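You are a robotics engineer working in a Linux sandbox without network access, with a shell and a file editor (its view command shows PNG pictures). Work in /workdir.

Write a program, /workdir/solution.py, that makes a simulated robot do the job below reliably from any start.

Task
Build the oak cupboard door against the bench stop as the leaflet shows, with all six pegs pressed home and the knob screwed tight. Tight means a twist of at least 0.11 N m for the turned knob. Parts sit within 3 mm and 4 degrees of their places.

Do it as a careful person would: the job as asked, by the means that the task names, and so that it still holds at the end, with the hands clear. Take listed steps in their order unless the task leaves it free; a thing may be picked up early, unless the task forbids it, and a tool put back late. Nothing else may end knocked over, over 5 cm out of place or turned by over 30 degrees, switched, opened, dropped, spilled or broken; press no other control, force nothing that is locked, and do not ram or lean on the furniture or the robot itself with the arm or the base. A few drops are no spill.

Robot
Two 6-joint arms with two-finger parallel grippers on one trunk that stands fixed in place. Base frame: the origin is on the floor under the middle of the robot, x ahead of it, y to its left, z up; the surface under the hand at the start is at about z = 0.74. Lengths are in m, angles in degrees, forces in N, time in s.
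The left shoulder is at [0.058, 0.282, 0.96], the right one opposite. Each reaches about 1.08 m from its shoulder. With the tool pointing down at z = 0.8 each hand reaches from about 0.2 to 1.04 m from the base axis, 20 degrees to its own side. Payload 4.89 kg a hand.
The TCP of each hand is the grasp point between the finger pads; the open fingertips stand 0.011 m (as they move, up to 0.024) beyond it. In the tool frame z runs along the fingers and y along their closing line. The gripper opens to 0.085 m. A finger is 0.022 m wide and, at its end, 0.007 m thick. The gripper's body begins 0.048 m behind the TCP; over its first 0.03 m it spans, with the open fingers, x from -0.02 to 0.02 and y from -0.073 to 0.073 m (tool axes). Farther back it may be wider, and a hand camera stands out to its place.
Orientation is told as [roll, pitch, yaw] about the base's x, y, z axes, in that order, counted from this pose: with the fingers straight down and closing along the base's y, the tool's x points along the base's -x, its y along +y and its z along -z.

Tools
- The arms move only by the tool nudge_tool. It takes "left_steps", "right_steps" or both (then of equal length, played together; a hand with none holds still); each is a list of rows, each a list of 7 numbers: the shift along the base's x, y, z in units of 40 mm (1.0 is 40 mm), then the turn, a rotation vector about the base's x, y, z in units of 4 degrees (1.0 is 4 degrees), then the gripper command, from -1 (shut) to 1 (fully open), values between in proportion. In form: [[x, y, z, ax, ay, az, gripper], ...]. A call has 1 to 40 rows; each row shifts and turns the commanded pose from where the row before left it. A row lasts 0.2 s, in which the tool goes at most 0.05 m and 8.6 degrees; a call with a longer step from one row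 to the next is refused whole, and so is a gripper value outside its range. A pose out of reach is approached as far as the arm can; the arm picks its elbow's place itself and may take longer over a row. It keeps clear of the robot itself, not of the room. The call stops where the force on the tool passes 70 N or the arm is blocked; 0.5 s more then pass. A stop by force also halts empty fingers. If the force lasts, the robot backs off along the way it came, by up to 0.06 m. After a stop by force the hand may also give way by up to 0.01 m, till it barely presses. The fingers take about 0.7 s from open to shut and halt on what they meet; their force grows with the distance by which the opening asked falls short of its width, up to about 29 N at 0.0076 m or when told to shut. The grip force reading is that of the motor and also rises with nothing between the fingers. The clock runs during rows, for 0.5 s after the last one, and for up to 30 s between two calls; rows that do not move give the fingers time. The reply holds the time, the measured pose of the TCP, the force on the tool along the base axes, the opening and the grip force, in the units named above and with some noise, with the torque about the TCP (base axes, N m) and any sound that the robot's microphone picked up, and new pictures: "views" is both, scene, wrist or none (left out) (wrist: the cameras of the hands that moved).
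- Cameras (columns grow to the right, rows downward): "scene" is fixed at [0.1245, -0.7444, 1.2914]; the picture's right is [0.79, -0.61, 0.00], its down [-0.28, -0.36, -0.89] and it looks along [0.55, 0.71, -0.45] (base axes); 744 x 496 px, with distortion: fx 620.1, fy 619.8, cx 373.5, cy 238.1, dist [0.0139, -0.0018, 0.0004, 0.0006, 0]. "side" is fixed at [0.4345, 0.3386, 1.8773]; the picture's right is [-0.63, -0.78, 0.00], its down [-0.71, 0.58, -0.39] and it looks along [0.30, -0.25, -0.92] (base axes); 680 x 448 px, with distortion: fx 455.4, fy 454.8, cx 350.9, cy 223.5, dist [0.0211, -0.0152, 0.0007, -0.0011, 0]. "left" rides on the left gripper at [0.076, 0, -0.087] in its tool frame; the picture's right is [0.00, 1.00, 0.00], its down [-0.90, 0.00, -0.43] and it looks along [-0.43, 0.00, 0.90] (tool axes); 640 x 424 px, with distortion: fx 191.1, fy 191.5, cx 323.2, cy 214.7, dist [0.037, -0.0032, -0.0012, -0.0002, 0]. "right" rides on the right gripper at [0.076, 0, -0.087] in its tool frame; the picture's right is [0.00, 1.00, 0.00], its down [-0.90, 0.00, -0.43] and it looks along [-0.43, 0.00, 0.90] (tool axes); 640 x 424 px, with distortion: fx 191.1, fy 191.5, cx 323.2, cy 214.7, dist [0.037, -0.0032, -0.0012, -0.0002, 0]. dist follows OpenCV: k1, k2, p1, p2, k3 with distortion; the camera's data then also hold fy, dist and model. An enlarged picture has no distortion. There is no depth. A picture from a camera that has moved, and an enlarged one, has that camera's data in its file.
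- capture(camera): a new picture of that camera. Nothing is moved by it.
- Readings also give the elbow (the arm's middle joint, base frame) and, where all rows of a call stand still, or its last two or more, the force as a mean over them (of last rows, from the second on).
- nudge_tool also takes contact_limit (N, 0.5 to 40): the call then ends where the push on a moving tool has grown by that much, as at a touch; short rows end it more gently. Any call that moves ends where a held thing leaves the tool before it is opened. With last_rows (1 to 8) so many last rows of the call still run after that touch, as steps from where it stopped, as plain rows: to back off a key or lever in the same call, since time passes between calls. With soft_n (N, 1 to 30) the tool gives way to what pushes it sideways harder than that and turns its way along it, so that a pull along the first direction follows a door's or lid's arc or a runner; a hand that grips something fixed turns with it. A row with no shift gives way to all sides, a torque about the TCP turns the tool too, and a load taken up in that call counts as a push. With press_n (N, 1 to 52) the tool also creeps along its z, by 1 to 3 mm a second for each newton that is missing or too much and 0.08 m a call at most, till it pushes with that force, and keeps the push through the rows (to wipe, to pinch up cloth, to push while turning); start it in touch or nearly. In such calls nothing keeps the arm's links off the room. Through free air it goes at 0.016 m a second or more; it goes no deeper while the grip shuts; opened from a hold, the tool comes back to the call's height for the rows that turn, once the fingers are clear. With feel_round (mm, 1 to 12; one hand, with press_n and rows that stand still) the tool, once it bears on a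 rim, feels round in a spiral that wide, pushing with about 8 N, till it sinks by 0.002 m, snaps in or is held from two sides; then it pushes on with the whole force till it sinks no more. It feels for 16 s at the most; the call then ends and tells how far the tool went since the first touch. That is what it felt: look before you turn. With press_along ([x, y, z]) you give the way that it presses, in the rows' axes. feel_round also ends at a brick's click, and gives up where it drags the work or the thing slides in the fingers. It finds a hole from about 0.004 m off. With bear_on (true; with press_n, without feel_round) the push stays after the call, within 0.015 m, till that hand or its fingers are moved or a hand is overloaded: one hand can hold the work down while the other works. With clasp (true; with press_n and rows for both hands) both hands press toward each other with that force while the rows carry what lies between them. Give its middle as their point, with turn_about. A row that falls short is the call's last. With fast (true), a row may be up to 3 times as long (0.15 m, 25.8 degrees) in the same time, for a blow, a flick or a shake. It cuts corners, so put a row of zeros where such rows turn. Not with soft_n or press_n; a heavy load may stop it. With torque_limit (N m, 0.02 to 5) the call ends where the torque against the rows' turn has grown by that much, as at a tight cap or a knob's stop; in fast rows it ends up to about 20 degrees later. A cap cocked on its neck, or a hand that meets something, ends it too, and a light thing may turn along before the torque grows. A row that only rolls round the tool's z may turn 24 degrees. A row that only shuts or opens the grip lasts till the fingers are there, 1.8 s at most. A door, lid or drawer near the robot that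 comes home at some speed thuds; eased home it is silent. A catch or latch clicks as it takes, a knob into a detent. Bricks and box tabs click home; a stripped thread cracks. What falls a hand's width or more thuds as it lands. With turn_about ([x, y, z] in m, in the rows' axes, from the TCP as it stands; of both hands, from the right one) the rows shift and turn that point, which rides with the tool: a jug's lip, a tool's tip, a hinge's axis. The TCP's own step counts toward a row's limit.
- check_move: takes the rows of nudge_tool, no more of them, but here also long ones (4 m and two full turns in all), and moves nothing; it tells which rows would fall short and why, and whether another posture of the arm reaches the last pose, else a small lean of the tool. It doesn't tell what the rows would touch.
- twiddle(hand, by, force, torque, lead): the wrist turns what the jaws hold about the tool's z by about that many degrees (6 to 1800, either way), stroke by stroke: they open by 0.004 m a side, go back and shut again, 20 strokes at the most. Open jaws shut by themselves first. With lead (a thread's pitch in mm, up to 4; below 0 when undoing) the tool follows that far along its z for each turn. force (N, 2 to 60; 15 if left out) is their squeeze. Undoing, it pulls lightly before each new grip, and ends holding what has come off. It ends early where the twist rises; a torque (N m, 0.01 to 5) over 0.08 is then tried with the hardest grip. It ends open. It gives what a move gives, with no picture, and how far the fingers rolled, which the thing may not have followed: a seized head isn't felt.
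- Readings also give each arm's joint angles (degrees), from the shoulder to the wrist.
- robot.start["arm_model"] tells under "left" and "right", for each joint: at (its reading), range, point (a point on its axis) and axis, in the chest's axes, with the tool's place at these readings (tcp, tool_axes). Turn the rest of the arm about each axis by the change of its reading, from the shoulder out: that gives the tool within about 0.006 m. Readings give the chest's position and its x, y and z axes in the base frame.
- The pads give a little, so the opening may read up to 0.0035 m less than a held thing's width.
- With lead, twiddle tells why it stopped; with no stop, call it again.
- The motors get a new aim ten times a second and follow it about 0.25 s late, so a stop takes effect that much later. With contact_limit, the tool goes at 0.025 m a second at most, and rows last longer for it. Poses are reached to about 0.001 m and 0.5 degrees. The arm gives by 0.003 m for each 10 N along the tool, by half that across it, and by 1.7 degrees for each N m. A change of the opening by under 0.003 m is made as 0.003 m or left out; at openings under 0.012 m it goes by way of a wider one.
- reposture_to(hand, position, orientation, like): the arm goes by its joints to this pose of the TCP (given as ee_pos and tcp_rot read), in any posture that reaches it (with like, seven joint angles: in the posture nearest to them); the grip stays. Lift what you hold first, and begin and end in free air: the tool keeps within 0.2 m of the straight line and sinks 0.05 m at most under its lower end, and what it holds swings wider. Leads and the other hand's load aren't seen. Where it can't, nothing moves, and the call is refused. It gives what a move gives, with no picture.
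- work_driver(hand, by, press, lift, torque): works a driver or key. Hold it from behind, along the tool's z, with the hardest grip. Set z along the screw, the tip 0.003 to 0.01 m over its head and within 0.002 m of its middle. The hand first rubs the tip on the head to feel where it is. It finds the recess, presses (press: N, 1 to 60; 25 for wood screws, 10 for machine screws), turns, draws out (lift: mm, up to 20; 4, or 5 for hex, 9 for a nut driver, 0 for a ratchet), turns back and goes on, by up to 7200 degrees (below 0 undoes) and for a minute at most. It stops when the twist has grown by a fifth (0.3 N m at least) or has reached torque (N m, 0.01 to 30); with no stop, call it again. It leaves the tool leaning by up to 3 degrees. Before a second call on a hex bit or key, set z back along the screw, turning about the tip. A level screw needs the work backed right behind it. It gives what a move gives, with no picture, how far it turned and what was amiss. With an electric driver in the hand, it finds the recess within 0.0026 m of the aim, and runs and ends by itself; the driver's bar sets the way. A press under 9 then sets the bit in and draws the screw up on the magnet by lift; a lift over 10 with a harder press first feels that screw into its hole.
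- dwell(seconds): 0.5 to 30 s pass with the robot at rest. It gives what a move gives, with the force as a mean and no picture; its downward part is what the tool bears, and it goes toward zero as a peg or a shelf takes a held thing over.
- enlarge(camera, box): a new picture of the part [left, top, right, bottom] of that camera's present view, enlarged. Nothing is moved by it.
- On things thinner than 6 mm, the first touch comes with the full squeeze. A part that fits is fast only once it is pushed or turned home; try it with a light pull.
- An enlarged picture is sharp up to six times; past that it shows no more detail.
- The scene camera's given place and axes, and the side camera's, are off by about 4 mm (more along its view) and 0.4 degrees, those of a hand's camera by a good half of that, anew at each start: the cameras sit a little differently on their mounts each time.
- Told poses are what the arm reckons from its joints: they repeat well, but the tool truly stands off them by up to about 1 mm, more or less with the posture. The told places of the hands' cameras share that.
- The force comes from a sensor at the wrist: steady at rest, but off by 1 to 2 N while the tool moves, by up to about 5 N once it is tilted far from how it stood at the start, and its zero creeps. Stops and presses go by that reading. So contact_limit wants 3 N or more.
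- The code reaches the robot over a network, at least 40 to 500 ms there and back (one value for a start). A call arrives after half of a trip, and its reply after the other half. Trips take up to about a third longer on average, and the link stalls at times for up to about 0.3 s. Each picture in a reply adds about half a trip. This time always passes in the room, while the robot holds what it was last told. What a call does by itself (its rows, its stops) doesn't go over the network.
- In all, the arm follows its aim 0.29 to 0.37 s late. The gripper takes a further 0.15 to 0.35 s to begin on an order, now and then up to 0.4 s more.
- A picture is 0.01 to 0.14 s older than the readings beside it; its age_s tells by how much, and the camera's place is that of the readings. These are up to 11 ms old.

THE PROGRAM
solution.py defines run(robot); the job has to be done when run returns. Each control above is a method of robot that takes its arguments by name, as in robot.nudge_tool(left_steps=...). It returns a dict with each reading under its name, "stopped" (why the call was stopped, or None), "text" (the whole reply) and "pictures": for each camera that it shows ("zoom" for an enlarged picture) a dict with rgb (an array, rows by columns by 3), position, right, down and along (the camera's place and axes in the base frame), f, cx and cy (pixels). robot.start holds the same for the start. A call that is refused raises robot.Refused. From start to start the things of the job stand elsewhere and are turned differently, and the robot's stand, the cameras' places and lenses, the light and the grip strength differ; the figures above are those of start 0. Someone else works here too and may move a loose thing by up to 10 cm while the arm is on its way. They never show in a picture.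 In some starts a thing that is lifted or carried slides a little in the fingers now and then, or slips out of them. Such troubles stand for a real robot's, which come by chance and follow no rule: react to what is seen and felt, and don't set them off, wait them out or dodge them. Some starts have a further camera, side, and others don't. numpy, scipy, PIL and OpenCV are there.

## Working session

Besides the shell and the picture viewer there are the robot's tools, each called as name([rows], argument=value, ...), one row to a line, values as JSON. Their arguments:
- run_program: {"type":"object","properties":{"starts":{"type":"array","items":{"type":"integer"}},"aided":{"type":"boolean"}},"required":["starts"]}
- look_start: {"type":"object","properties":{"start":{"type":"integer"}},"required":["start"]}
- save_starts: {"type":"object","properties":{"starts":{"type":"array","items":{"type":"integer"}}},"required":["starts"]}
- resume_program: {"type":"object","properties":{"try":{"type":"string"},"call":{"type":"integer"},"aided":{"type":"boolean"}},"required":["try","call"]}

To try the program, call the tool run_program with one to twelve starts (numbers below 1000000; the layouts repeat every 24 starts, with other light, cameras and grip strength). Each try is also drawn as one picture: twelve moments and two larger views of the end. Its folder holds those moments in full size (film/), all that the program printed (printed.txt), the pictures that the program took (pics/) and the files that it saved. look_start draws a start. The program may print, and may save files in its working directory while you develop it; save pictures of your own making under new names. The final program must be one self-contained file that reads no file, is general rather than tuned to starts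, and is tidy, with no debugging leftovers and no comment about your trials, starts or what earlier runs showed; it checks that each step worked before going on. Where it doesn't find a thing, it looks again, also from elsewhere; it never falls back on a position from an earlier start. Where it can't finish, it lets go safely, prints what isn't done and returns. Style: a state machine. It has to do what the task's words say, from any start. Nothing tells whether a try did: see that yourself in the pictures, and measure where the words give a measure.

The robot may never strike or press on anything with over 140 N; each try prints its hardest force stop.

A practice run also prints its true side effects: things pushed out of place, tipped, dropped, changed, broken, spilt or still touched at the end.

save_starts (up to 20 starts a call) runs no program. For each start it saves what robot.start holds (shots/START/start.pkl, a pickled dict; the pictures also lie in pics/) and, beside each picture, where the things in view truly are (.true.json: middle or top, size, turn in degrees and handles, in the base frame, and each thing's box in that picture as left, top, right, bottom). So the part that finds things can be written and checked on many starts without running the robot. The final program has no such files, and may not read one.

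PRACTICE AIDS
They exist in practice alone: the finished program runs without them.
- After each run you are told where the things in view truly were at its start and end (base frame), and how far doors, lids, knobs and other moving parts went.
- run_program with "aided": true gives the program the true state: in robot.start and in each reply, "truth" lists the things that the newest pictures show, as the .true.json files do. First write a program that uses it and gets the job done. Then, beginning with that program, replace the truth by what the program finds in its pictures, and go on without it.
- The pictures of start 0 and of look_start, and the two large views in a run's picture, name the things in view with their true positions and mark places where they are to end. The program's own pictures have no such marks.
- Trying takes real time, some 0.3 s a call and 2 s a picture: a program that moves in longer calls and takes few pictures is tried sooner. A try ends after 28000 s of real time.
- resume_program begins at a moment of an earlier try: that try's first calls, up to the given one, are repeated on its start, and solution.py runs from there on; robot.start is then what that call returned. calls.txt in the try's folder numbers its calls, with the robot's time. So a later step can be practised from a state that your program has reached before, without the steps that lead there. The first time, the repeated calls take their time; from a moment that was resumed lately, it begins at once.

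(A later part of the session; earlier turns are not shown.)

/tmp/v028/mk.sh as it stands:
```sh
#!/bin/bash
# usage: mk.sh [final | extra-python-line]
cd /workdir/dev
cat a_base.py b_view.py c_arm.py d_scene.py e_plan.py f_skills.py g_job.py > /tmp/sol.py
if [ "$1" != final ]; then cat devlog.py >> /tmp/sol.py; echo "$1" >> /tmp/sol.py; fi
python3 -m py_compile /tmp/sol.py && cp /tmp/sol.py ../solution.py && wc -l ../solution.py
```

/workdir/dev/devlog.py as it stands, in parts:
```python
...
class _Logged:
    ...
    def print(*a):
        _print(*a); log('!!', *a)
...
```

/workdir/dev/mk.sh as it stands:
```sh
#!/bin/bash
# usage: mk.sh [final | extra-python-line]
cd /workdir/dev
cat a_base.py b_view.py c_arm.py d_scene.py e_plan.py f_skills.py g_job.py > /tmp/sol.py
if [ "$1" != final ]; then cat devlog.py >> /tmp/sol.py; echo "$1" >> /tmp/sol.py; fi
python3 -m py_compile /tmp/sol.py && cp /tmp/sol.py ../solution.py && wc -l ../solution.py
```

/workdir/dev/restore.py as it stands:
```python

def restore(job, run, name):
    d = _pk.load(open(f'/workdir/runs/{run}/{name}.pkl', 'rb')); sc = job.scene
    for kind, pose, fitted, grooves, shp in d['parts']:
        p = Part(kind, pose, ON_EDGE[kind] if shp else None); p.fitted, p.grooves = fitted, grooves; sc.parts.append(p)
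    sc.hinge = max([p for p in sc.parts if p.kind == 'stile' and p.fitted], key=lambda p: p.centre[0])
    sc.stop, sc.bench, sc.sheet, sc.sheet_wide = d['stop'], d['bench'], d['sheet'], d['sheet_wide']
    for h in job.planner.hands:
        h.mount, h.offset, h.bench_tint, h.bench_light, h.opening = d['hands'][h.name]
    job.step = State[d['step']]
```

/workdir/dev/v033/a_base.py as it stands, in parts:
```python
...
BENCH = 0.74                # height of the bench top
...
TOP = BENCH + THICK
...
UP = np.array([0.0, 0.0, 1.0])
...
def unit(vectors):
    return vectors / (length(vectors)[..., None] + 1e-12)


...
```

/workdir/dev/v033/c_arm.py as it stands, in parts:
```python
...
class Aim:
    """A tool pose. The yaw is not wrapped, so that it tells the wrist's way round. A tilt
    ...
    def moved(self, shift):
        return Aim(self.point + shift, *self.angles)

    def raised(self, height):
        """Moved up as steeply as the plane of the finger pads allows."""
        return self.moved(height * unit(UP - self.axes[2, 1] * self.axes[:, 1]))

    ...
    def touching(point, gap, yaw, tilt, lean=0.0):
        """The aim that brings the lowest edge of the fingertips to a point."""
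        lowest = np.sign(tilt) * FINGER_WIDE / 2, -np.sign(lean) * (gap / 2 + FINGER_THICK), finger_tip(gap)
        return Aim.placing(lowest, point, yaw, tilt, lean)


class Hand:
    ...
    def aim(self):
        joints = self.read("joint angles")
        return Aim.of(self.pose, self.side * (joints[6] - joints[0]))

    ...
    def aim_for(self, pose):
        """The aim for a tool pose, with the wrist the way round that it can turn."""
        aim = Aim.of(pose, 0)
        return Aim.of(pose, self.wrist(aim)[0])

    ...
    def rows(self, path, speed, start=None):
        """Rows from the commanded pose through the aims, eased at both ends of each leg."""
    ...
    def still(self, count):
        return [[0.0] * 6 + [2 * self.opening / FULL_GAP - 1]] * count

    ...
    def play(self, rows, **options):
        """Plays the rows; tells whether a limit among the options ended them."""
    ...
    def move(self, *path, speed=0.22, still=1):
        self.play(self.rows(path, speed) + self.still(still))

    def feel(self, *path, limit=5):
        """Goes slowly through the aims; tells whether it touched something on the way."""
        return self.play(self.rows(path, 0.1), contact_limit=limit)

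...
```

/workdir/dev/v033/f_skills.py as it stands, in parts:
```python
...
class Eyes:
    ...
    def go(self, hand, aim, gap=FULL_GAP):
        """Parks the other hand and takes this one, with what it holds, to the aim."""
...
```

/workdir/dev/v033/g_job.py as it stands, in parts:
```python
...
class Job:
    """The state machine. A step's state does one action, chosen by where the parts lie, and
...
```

```bash
cd /workdir/dev; cat > /tmp/hook.py <<'E'

def _test(robot):
    job = Job(robot); restore(job, '031_start37', 'j0057'); sc, H, P = job.scene, job.hands, job.planner
    for hi, point, yaw, tilt in ((0, (0.828, 0.04, TOP), 0, 0), (0, (0.56, 0.06, BENCH), 100, 0), (0, (0.828, -0.02, TOP), 20, 15), (1, (0.828, -0.13, TOP), 0, 0), (1, (0.87, -0.3, BENCH), -100, 0)):
        hand = P.hands[hi]; home = hand.aim_for(Aim.touching(point, 0.0, yaw, tilt).pose)
        H.go(hand, home.raised(0.02), 0.0); radial = unit((home.point - hand.base) * (1, 1, 0))
        for k in (0, 0.1, 0.2, 0.3):
            hand.move(home.raised(0.01), still=2); hand.feel(home.raised(-0.003), limit=4)
            hand.play(hand.rows([home.raised(-0.012).moved(-k * 0.012 * radial)], 0.012) + hand.still(3), contact_limit=35)
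            f = hand.force; print(hi, point[:2], tilt, 'k', k, 'Fr %.1f Ft %.1f Fz %.1f' % (f @ radial, f @ np.cross(UP, radial), f[2]), 'dr %.1f' % (1000 * (hand.aim.point - home.point) @ radial))
        hand.move(home.raised(0.02))
_run = _test
E
./mk.sh "$(cat restore.py /tmp/hook.py)"
```

```text
2309 ../solution.py
```

resume_program(try="031_start37", call=56)

```text
start 37: the program ran to its end; ended at 301 s after 72 calls; force stops 0; side effects: none; picture: runs/034_start37/film.png
truly, at the start (base frame, m): closing stile middle [0.647, -0.137, 0.755], turned -172.0 degrees; end rail middle [0.63, 0.02, 0.75], turned -24.0 degrees; middle rail middle [0.635, 0.165, 0.75], turned -90.0 degrees; end rail middle [0.623, 0.29, 0.75], turned -1.0 degrees; tongued board middle [0.57, -0.266, 0.75], turned 164.0 degrees; tongued board middle [0.567, -0.419, 0.75], turned -126.0 degrees; tongued board middle [0.665, -0.288, 0.75], turned -89.0 degrees; tongued board middle [0.68, -0.465, 0.75], turned -102.0 degrees; tongued board middle [0.746, -0.253, 0.75], turned -121.0 degrees; tongued board middle [0.777, -0.504, 0.75], turned -118.0 degrees; joint peg middle [0.687, 0.318, 0.747], turned -13.0 degrees; joint peg middle [0.731, 0.265, 0.747], turned -90.0 degrees; joint peg middle [0.716, 0.05, 0.747], turned 109.0 degrees; joint peg middle [0.827, 0.297, 0.762], turned -84.0 degrees; joint peg middle [0.831, 0.252, 0.762], turned -84.0 degrees; joint peg middle [0.821, 0.179, 0.747], turned -105.0 degrees
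truly, at the end (base frame, m): closing stile middle [0.647, -0.137, 0.755], turned -172.0 degrees; end rail middle [0.63, 0.02, 0.75], turned -24.0 degrees; middle rail middle [0.635, 0.165, 0.75], turned -90.0 degrees; end rail middle [0.623, 0.29, 0.75], turned -1.0 degrees; tongued board middle [0.57, -0.266, 0.75], turned 164.0 degrees; tongued board middle [0.567, -0.419, 0.75], turned -126.0 degrees; tongued board middle [0.665, -0.288, 0.75], turned -89.0 degrees; tongued board middle [0.68, -0.465, 0.75], turned -102.0 degrees; tongued board middle [0.746, -0.253, 0.75], turned -121.0 degrees; tongued board middle [0.777, -0.504, 0.75], turned -118.0 degrees; joint peg middle [0.687, 0.318, 0.747], turned -13.0 degrees; joint peg middle [0.731, 0.265, 0.747], turned -90.0 degrees; joint peg middle [0.716, 0.05, 0.747], turned 109.0 degrees; joint peg middle [0.827, 0.297, 0.762], turned -84.0 degrees; joint peg middle [0.831, 0.252, 0.762], turned -84.0 degrees; joint peg middle [0.821, 0.179, 0.747], turned -105.0 degrees
0 (0.828, 0.04) 0 k 0 Fr -6.8 Ft -0.8 Fz 24.8 dr 0.3
0 (0.828, 0.04) 0 k 0.1 Fr 0.1 Ft 0.0 Fz 22.2 dr 0.2
0 (0.828, 0.04) 0 k 0.2 Fr -3.0 Ft -0.0 Fz 23.9 dr -0.9
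0 (0.828, 0.04) 0 k 0.3 Fr 6.4 Ft 0.2 Fz 21.7 dr 0.4
0 (0.56, 0.06) 0 k 0 Fr -8.0 Ft -3.6 Fz 31.8 dr 0.2
0 (0.56, 0.06) 0 k 0.1 Fr -2.1 Ft -2.6 Fz 30.2 dr 0.4
0 (0.56, 0.06) 0 k 0.2 Fr 0.1 Ft 0.2 Fz 29.0 dr -0.4
0 (0.56, 0.06) 0 k 0.3 Fr 2.3 Ft -5.0 Fz 29.7 dr -0.5
0 (0.828, -0.02) 15 k 0 Fr -7.0 Ft 0.8 Fz 23.0 dr 0.0
0 (0.828, -0.02) 15 k 0.1 Fr -2.4 Ft 1.3 Fz 22.3 dr -0.1
0 (0.828, -0.02) 15 k 0.2 Fr -0.0 Ft 1.8 Fz 20.5 dr -0.5
0 (0.828, -0.02) 15 k 0.3 Fr 3.7 Ft -0.4 Fz 19.8 dr -0.5
1 (0.828, -0.13) 0 k 0 Fr -7.5 Ft 0.2 Fz 24.8 dr 0.1
1 (0.828, -0.13) 0 k 0.1 Fr -3.2 Ft 0.3 Fz 23.6 dr -0.2
1 (0.828, -0.13) 0 k 0.2 Fr -1.0 Ft 2.1 Fz 23.5 dr -0.3
1 (0.828, -0.13) 0 k 0.3 Fr 3.9 Ft -0.5 Fz 21.0 dr -0.4
1 (0.87, -0.3) 0 k 0 Fr -8.2 Ft 0.4 Fz 24.2 dr 0.2
1 (0.87, -0.3) 0 k 0.1 Fr -9.3 Ft 0.5 Fz 24.5 dr -0.4
1 (0.87, -0.3) 0 k 0.2 Fr -0.9 Ft 0.4 Fz 23.6 dr -0.1
1 (0.87, -0.3) 0 k 0.3 Fr 4.5 Ft 1.3 Fz 22.6 dr -0.0
```

```bash
cd /workdir/dev; cat mk.sh; wc -l *.py; grep -n "def press_peg" -A70 f_skills.py
```

```text
#!/bin/bash
# usage: mk.sh [final | extra-python-line]
cd /workdir/dev
cat a_base.py b_view.py c_arm.py d_scene.py e_plan.py f_skills.py g_job.py > /tmp/sol.py
if [ "$1" != final ]; then cat devlog.py >> /tmp/sol.py; echo "$1" >> /tmp/sol.py; fi
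python3 -m py_compile /tmp/sol.py && cp /tmp/sol.py ../solution.py && wc -l ../solution.py
   136 a_base.py
   332 b_view.py
   229 c_arm.py
   404 d_scene.py
    97 devlog.py
   306 e_plan.py
     8 ed.py
   452 f_skills.py
   331 g_job.py
    10 mont.py
    64 off.py
    10 restore.py
    10 t1.py
    21 t2.py
     7 t3.py
    12 t4.py
    22 t5.py
    14 t6.py
    13 t7.py
    24 t8.py
    12 vf.py
  2514 total
403:    def press_peg(self, peg, hole):
404-        """Presses the peg home; its snap and the height of its crown tell that it is."""
405-        hand, home = self.touch_crown(peg, (*hole[:2], PEG_HOME))
406-        for beyond in (0.009, 0.014, 0.018, 0.022, 0.026):      # the arm gives, so this sets the force
407-            hand.play(hand.rows([home.raised(-beyond)], 0.012) + hand.still(2), contact_limit=35)
408-            proud, snapped = hand.aim.point[2] - home.point[2], hand.heard_snap
409-            if snapped or (proud < 0.001 and beyond > 0.015):
410-                break
411-        hand.move(home.raised(0.035), speed=0.1)
412-        peg.pose = upright((*hole[:2], PEG_HOME + proud + peg.shape.crown))
413-        if abs(proud) > (0.003 if snapped else 0.0016):
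414-            raise Trouble("the peg does not go home")
415-        peg.fitted = True
416-
417-    def start_knob(self, carry, stile):
418-        """Sets the knob on its stud and gives it a first turn."""
419-        hand, knob = carry.grip.hand, carry.grip.part
420-        aim = self.hover_over(carry, stile, 0.02, 5)
421-        self.find_way_in(hand, aim.raised(0.003), 0.0044, 0.0012)
422-        pressed = hand.aim.raised(-0.002)
423-        try:
424-            hand.play(hand.rows([pressed, Aim(pressed.point, pressed.yaw - FIRST_TURN)], 0.1), torque_limit=0.15)
425-        finally:                            # once it may be on its thread, it must not be carried off
426-            self.release()
427-        knob.pose = upright(knob.centre)
428-
429-    def tighten(self, knob):
430-        """Screws the knob on for some turns; tells whether it has become tight."""
431-        grips = [grip for grip in self.planner.grips(knob) if abs(grip.aim.tilt) < 1]
432-        if not grips:
433-            raise Trouble("no hand gets at the knob")
434-        hand = grips[0].hand
435-        self.reach(grips[0])
436-        reply = self.robot.twiddle(hand=hand.name, by=1800, force=15, torque=0.18, lead=1000 * THREAD_LEAD)
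437-        stopped = hand.note(reply)
438-        hand.opening = hand.gap
439-        knob.pose = upright(knob.centre - THREAD_LEAD * reply.get("fingers rolled", 0) / 360 * UP)
440-        if stopped and "torque asked for" not in stopped:
441-            raise Trouble(stopped)
442-        return bool(stopped)
443-
444-    def check_knob_down(self, knob, seat):
445-        """Feels the knob's height, since a thread that binds halfway is hard to turn as well."""
446-        hand, home = self.touch_crown(knob, (*knob.centre[:2], seat[2] - knob.shape.crown))
447-        proud = hand.aim.point[2] - home.point[2]
448-        hand.move(home.raised(0.035), speed=0.1)
449-        knob.pose = upright((*knob.centre[:2], seat[2] + proud))
450-        if proud > 0.0025:
451-            raise Trouble("the knob binds before it is down")
452-        knob.fitted = True
```

```bash
cd /workdir; ls
```

```text
dev
ortho.py
ov.py
pics
runs
shots
solution.py
start0
tr.py
```

```bash
cd /workdir/dev; cat a_base.py c_arm.py
```

```text
"""Builds the oak cupboard door against the bench stop.

The hand cameras map the bench and measure every part. A state machine works
through the leaflet's steps, one action at a time, and checks each action by
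sight and by touch; after any surprise it lets go and maps the bench anew.
Lengths are in metres, angles in degrees, forces in newtons.
"""
import collections
import contextlib
import copy
import enum
import functools
import itertools
import math

import cv2
import numpy as np
from scipy import ndimage
from scipy.spatial.transform import Rotation

# ------------------------------------------------------------------ the kit
KIT = {"stile": 2, "rack": 1, "rail": 3, "board": 6, "knob": 1, "peg": 6}
BENCH = 0.74                # height of the bench top
THICK = 0.021               # thickness of stiles, rails and boards
TOP = BENCH + THICK
WIDTH = 0.040               # their common width
TENON_TOP = 0.014           # upper face of tenons and tongues, over the bench
PITCH = 0.125               # from rail to rail
HOLE_IN = 0.015             # from a joint's face to its peg hole
HOLE_R = 0.0042
STILE_LEN = 0.290
STUD_AT = -0.0625           # the knob's stud, along the closing stile
RAIL_BODY, RAIL_LEN, TENON_WIDE = 0.1212, 0.178, 0.024
BOARD_BODY, BOARD_LEN = 0.083, 0.094
STILE_SEAT = (-RAIL_BODY - WIDTH / 2, 0.0, 90.0)    # the closing stile's x, y and yaw in the door
RACK_LEN, RACK_WIDE = 0.125, 0.070
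RACK_HOLES = [(u, v) for u in (-0.045, 0.0, 0.045) for v in (-0.021, 0.021)]
PEG_HOME = TOP + 0.017      # a peg's crown when it is pressed home
HOME_WITHIN = 0.0017        # how near its seat a part has to be seen
THREAD_LEAD = 0.001
FIRST_TURN = 140            # how far the knob is turned before the fingers first open
SHEET_LEAN, SHEET_HIGH = 30, 0.31

UP = np.array([0.0, 0.0, 1.0])


class Trouble(Exception):
    """An action did not go as it should; the state machine decides what follows."""


# ------------------------------------------------------------------ geometry
def wrap(angle, period=360.0):
    return (angle + period / 2) % period - period / 2


def heading(yaw):
    return np.array([math.cos(math.radians(yaw)), math.sin(math.radians(yaw)), 0.0])


def bearing(vector):
    return math.degrees(math.atan2(vector[1], vector[0]))


def turn(rotvec):
    return cv2.Rodrigues(np.radians(np.array(rotvec, float)))[0]


def turn_between(start, end):
    return Rotation.from_matrix(end[:3, :3] @ start[:3, :3].T).as_rotvec(degrees=True)


def length(vectors):
    return np.linalg.norm(vectors, axis=-1)


def unit(vectors):
    return vectors / (length(vectors)[..., None] + 1e-12)


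def frame(origin=(0, 0, 0), axes=None):
    pose = np.eye(4)
    pose[:3, 3] = origin
    if axes is not None:
        pose[:3, :3] = axes
    return pose


def flat(x, y, yaw=0.0, z=BENCH):
    """The frame of something that lies level."""
    return frame((x, y, z), turn((0, 0, yaw)))


def upright(point, spin=0.0):
    """The frame of a peg or the knob that stands on its foot."""
    return frame(point, turn((0, 0, spin)) @ turn((0, 90, 0)))


def nudged(pose, change, axes=None):
    """The pose shifted, and turned about its origin, in the given axes or else its own."""
    axes = pose[:3, :3] if axes is None else axes
    return frame(pose[:3, 3] + axes @ change[:3], turn(axes @ change[3:]) @ pose[:3, :3])


def apply(pose, points):
    return np.asarray(points, float) @ pose[:3, :3].T + pose[:3, 3]


def inverse(pose):
    return np.linalg.inv(pose)


def yaw_of(pose):
    return bearing(pose[:3, 0])


def cloud(low, high, step):
    """Points all over the surface of a box."""
    ticks = [np.linspace(a, b, max(2, math.ceil((b - a) / step) + 1)) for a, b in zip(low, high)]
    points = np.stack(np.meshgrid(*ticks), -1).reshape(-1, 3)
    return points[((points == low) | (points == high)).any(1)]


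class Block:
    """A box in the room."""

    def __init__(self, pose, low, high):
        self.pose, self.half = pose @ frame(np.add(low, high) / 2), np.subtract(high, low) / 2

    @property
    def corners(self):
        return apply(self.pose, cloud(-self.half, self.half, math.inf))

    def distance(self, points):
        """How far the points lie outside the box; below 0 they lie inside."""
        out = np.abs((points - self.pose[:3, 3]) @ self.pose[:3, :3]) - self.half
        return length(np.maximum(out, 0)) + np.minimum(out.max(-1), 0)


# ------------------------------------------------------------------ the arms
FINGERS_DOWN = np.diag([-1.0, 1.0, -1.0])
CAMERA_ON_TOOL = frame((0.076, 0, -0.087), Rotation.from_matrix(
    [[0, -0.9026, -0.4305], [1, 0, 0], [0, -0.4305, 0.9026]]).as_matrix())
LENS_F, LENS_CENTRE, PICTURE = 191.1, np.array([323.2, 214.7]), np.array([640, 424])


class Aim:
    """A tool pose. The yaw is not wrapped, so that it tells the wrist's way round. A tilt
    points the fingers away from the camera's side, a lean along their closing line."""

    def __init__(self, point, yaw=0.0, tilt=0.0, lean=0.0):
        self.point = np.array(point, float)
        self.yaw, self.tilt, self.lean = float(yaw), float(tilt), float(lean)

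    @property
    def angles(self):
        return np.array([self.yaw, self.tilt, self.lean])

    def axes(self):
        return turn((0, 0, self.yaw)) @ turn((0, -self.tilt, 0)) @ turn((self.lean, 0, 0)) @ FINGERS_DOWN

    @property
    def pose(self):
        return frame(self.point, self.axes)

    def moved(self, shift):
        return Aim(self.point + shift, *self.angles)

    def raised(self, height):
        """Moved up as steeply as the plane of the finger pads allows."""
        return self.moved(height * unit(UP - self.axes[2, 1] * self.axes[:, 1]))

    def towards(self, other, share):
        return Aim(self.point + share * (other.point - self.point),
                   *(self.angles + share * (other.angles - self.angles)))

    def near(self, other, distance, angle):
        return length(self.point - other.point) < distance and length(self.angles - other.angles) < angle

    @staticmethod
    def of(pose, near_yaw):
        axes = pose[:3, :3] @ FINGERS_DOWN
        return Aim(pose[:3, 3], near_yaw + wrap(bearing(axes[:, 0]) - near_yaw),
                   math.degrees(math.asin(np.clip(axes[2, 0], -1, 1))), bearing(axes[2, :0:-1]))

    @staticmethod
    def placing(local, point, *angles):
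        """The aim that brings a point of the tool frame to a point of the room."""
        return Aim(np.asarray(point) - Aim((0, 0, 0), *angles).axes @ local, *angles)

    @staticmethod
    def touching(point, gap, yaw, tilt, lean=0.0):
        """The aim that brings the lowest edge of the fingertips to a point."""
        lowest = np.sign(tilt) * FINGER_WIDE / 2, -np.sign(lean) * (gap / 2 + FINGER_THICK), finger_tip(gap)
        return Aim.placing(lowest, point, yaw, tilt, lean)


class Hand:
    """One arm with its gripper and camera."""

    def __init__(self, robot, readings, name):
        self.robot, self.readings, self.name = robot, readings, name
        self.side = 1 if name == "left" else -1
        self.base = np.array(readings["chest position"]) + (0.06, 0.42 * self.side, 0)
        self.parking = Aim((0.5, 0.55 * self.side, 0.95))
        self.mount = np.zeros(6)            # how the camera sits off its told place
        self.offset = np.zeros(3)           # how the tool stands off its told place
        self.bench_tint = self.bench_light = None
        self.opening = min(self.gap, FULL_GAP)
        self.commanded = self.told_pose
        self.heard_snap = False             # in the latest call

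    def read(self, what):
        return self.readings[f"{self.name}_{what}"]

    @property
    def told_pose(self):
        axes = Rotation.from_euler("xyz", self.read("tcp_rot"), degrees=True).as_matrix()
        return frame(self.read("ee_pos"), axes @ FINGERS_DOWN)

    @property
    def pose(self):
        return frame(self.offset) @ self.told_pose

    @property
    def aim(self):
        joints = self.read("joint angles")
        return Aim.of(self.pose, self.side * (joints[6] - joints[0]))

    @property
    def gap(self):
        return self.read("finger_gap")

    @property
    def force(self):
        return np.array(self.read("wrist_force"))

    @property
    def parked(self):
        return self.aim.near(self.parking, 0.03, 10)

    def aim_for(self, pose):
        """The aim for a tool pose, with the wrist the way round that it can turn."""
        aim = Aim.of(pose, 0)
        return Aim.of(pose, self.wrist(aim)[0])

    def wrist(self, aim):
        """The arm's swing, the middle of its wrist as seen from its base, and the last link's way."""
        centre = aim.point - 0.242 * aim.axes[:, 2] - self.base
        swing = bearing(centre) + self.side * math.degrees(math.asin(0.134 / max(math.hypot(*centre[:2]), 0.2)))
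        (x, y, z), (lx, ly, _) = aim.axes[:, 2], heading(swing + 90)
        return swing, centre, np.array([-z * ly, z * lx, x * ly - y * lx])

    def joints(self, aim):
        """The places of the three wrist joints."""
        swing, centre, link = self.wrist(aim)
        first = centre - 0.1 * unit(link)
        return self.base + np.array([centre, first, first + 0.134 * heading(swing + 90 * self.side)])

    def slack(self, aim):
        """How much room the arm has left at this aim, in metres; below 0 it cannot get there."""
        swing, centre, link = self.wrist(aim)
        size = math.sqrt(link @ link)
        if size < 0.4:
            return -1.0
        link = link / size
        roll = math.degrees(math.atan2(-aim.axes[:, 1] @ link, -aim.axes[:, 0] @ link))
        roll = aim.yaw - swing + wrap(roll - aim.yaw + swing)
        joint = centre - 0.1 * link
        stretch = math.hypot(joint @ heading(swing), joint[2])
        return min(0.808 - stretch, stretch - 0.24, (167 - abs(roll)) * 0.002,
                   centre[0] - 0.26, self.side * centre[1] + 0.72, self.side * aim.point[1] + 0.32)

    def rows(self, path, speed, start=None):
        """Rows from the commanded pose through the aims, eased at both ends of each leg."""
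        aims, rows = [start or Aim.of(frame(self.offset) @ self.commanded, self.aim.yaw), *path], []
        last = aims[0].pose
        for a, b in zip(aims, aims[1:]):
            cost = max(length(b.point - a.point) / (0.2 * speed), length(b.angles - a.angles) / 7.5, 1e-6)
            sizes = np.ones(math.ceil(cost + (cost > 2)))
            if len(sizes) > 3:
                sizes[[0, -1]] = 0.5
            for share in np.cumsum(sizes) / sizes.sum():
                pose = a.towards(b, share).pose
                rows.append([*((pose[:3, 3] - last[:3, 3]) / 0.04).tolist(),
                             *(turn_between(last, pose) / 4).tolist(), 2 * self.opening / FULL_GAP - 1])
                last = pose
        return rows

    def still(self, count):
        return [[0.0] * 6 + [2 * self.opening / FULL_GAP - 1]] * count

    def note(self, reply, rows=()):
        """Takes in a reply and keeps track of the commanded pose, which the robot does not tell."""
        self.readings.update({k: v for k, v in reply.items() if k != "pictures"})
        self.heard_snap = "snap" in reply["text"]
        now, sent = self.told_pose, self.commanded
        for row in rows:
            sent = frame(sent[:3, 3] + 0.04 * np.array(row[:3]), turn(4 * np.array(row[3:6])) @ sent[:3, :3])
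        shift, spin = now[:3, 3] - sent[:3, 3], turn_between(sent, now)
        if reply["stopped"] or not rows:
            trust = 1.0
        elif length(self.force) > 6:
            trust = 0.0
        else:
            trust = 0.35 if length(shift) < 0.002 and length(spin) < 1 else 1.0
        self.commanded = frame(sent[:3, 3] + trust * shift, turn(trust * spin) @ sent[:3, :3])
        return reply["stopped"]

    def play(self, rows, **options):
        """Plays the rows; tells whether a limit among the options ended them."""
        for first in range(0, len(rows), 40):
            part = rows[first:first + 40]
            reply = self.robot.nudge_tool(**{f"{self.name}_steps": part}, views="none", **options)
            stopped = self.note(reply, part)
            if stopped and (not options or "left the tool" in stopped):
                raise Trouble(stopped)
            if stopped:
                return True
            if "out of reach" in reply["text"]:
                raise Trouble(f"the {self.name} arm fell short")
        return False

    def move(self, *path, speed=0.22, still=1):
        self.play(self.rows(path, speed) + self.still(still))

    def feel(self, *path, limit=5):
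        """Goes slowly through the aims; tells whether it touched something on the way."""
        return self.play(self.rows(path, 0.1), contact_limit=limit)

    def travel(self, path, opening):
        """Follows a route; the fingers go to the opening once its first leg has lifted them clear."""
        rows = self.rows(path[:1], 0.15)
        self.opening = opening
        self.play(rows + self.rows(path[1:], 0.22, path[0]) + self.still(2))

    def set_gap(self, gap):
        self.opening = gap
        self.play(self.still(1))

    def withdraw(self):
        """A last resort: sets down what is held, opens the fingers and lifts them clear."""
        for action in (lambda: self.opening == 0 and self.gap > 0.006 and self.feel(self.aim.raised(-0.1)),
                       lambda: self.set_gap(min(self.gap + 0.012, FULL_GAP)),
                       lambda: self.feel(self.aim.moved((-0.01, 0, 0.06)), limit=15)):
            with contextlib.suppress(Trouble, self.robot.Refused):
                action()

    def look(self, points):
        """An enlarged picture that just holds the points."""
        camera = nudged(self.pose @ CAMERA_ON_TOOL, self.mount)
        local = apply(inverse(camera), np.reshape(points, (-1, 3)))
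        pixels = np.clip(LENS_F * local[:, :2] / np.maximum(local[:, 2:], 0.01) + LENS_CENTRE, 0, PICTURE)
        low, high = pixels.min(0), pixels.max(0)
        size = PICTURE * np.clip(((high - low) / PICTURE).max(), 1 / 6, 0.8)
        corner = np.clip((low + high - size) / 2, 0, PICTURE - size)
        return self.enlarge([*corner, *(corner + size)])

    def look_at(self, *parts):
        around = cloud((-0.014,) * 3, (0.014,) * 3, math.inf)
        return self.look(np.concatenate([part.points for part in parts])[:, None] + around)

    def enlarge(self, part):
        reply = self.robot.enlarge(camera=self.name, box=[int(round(v)) for v in part])
        return View(reply["pictures"]["zoom"], self)
```

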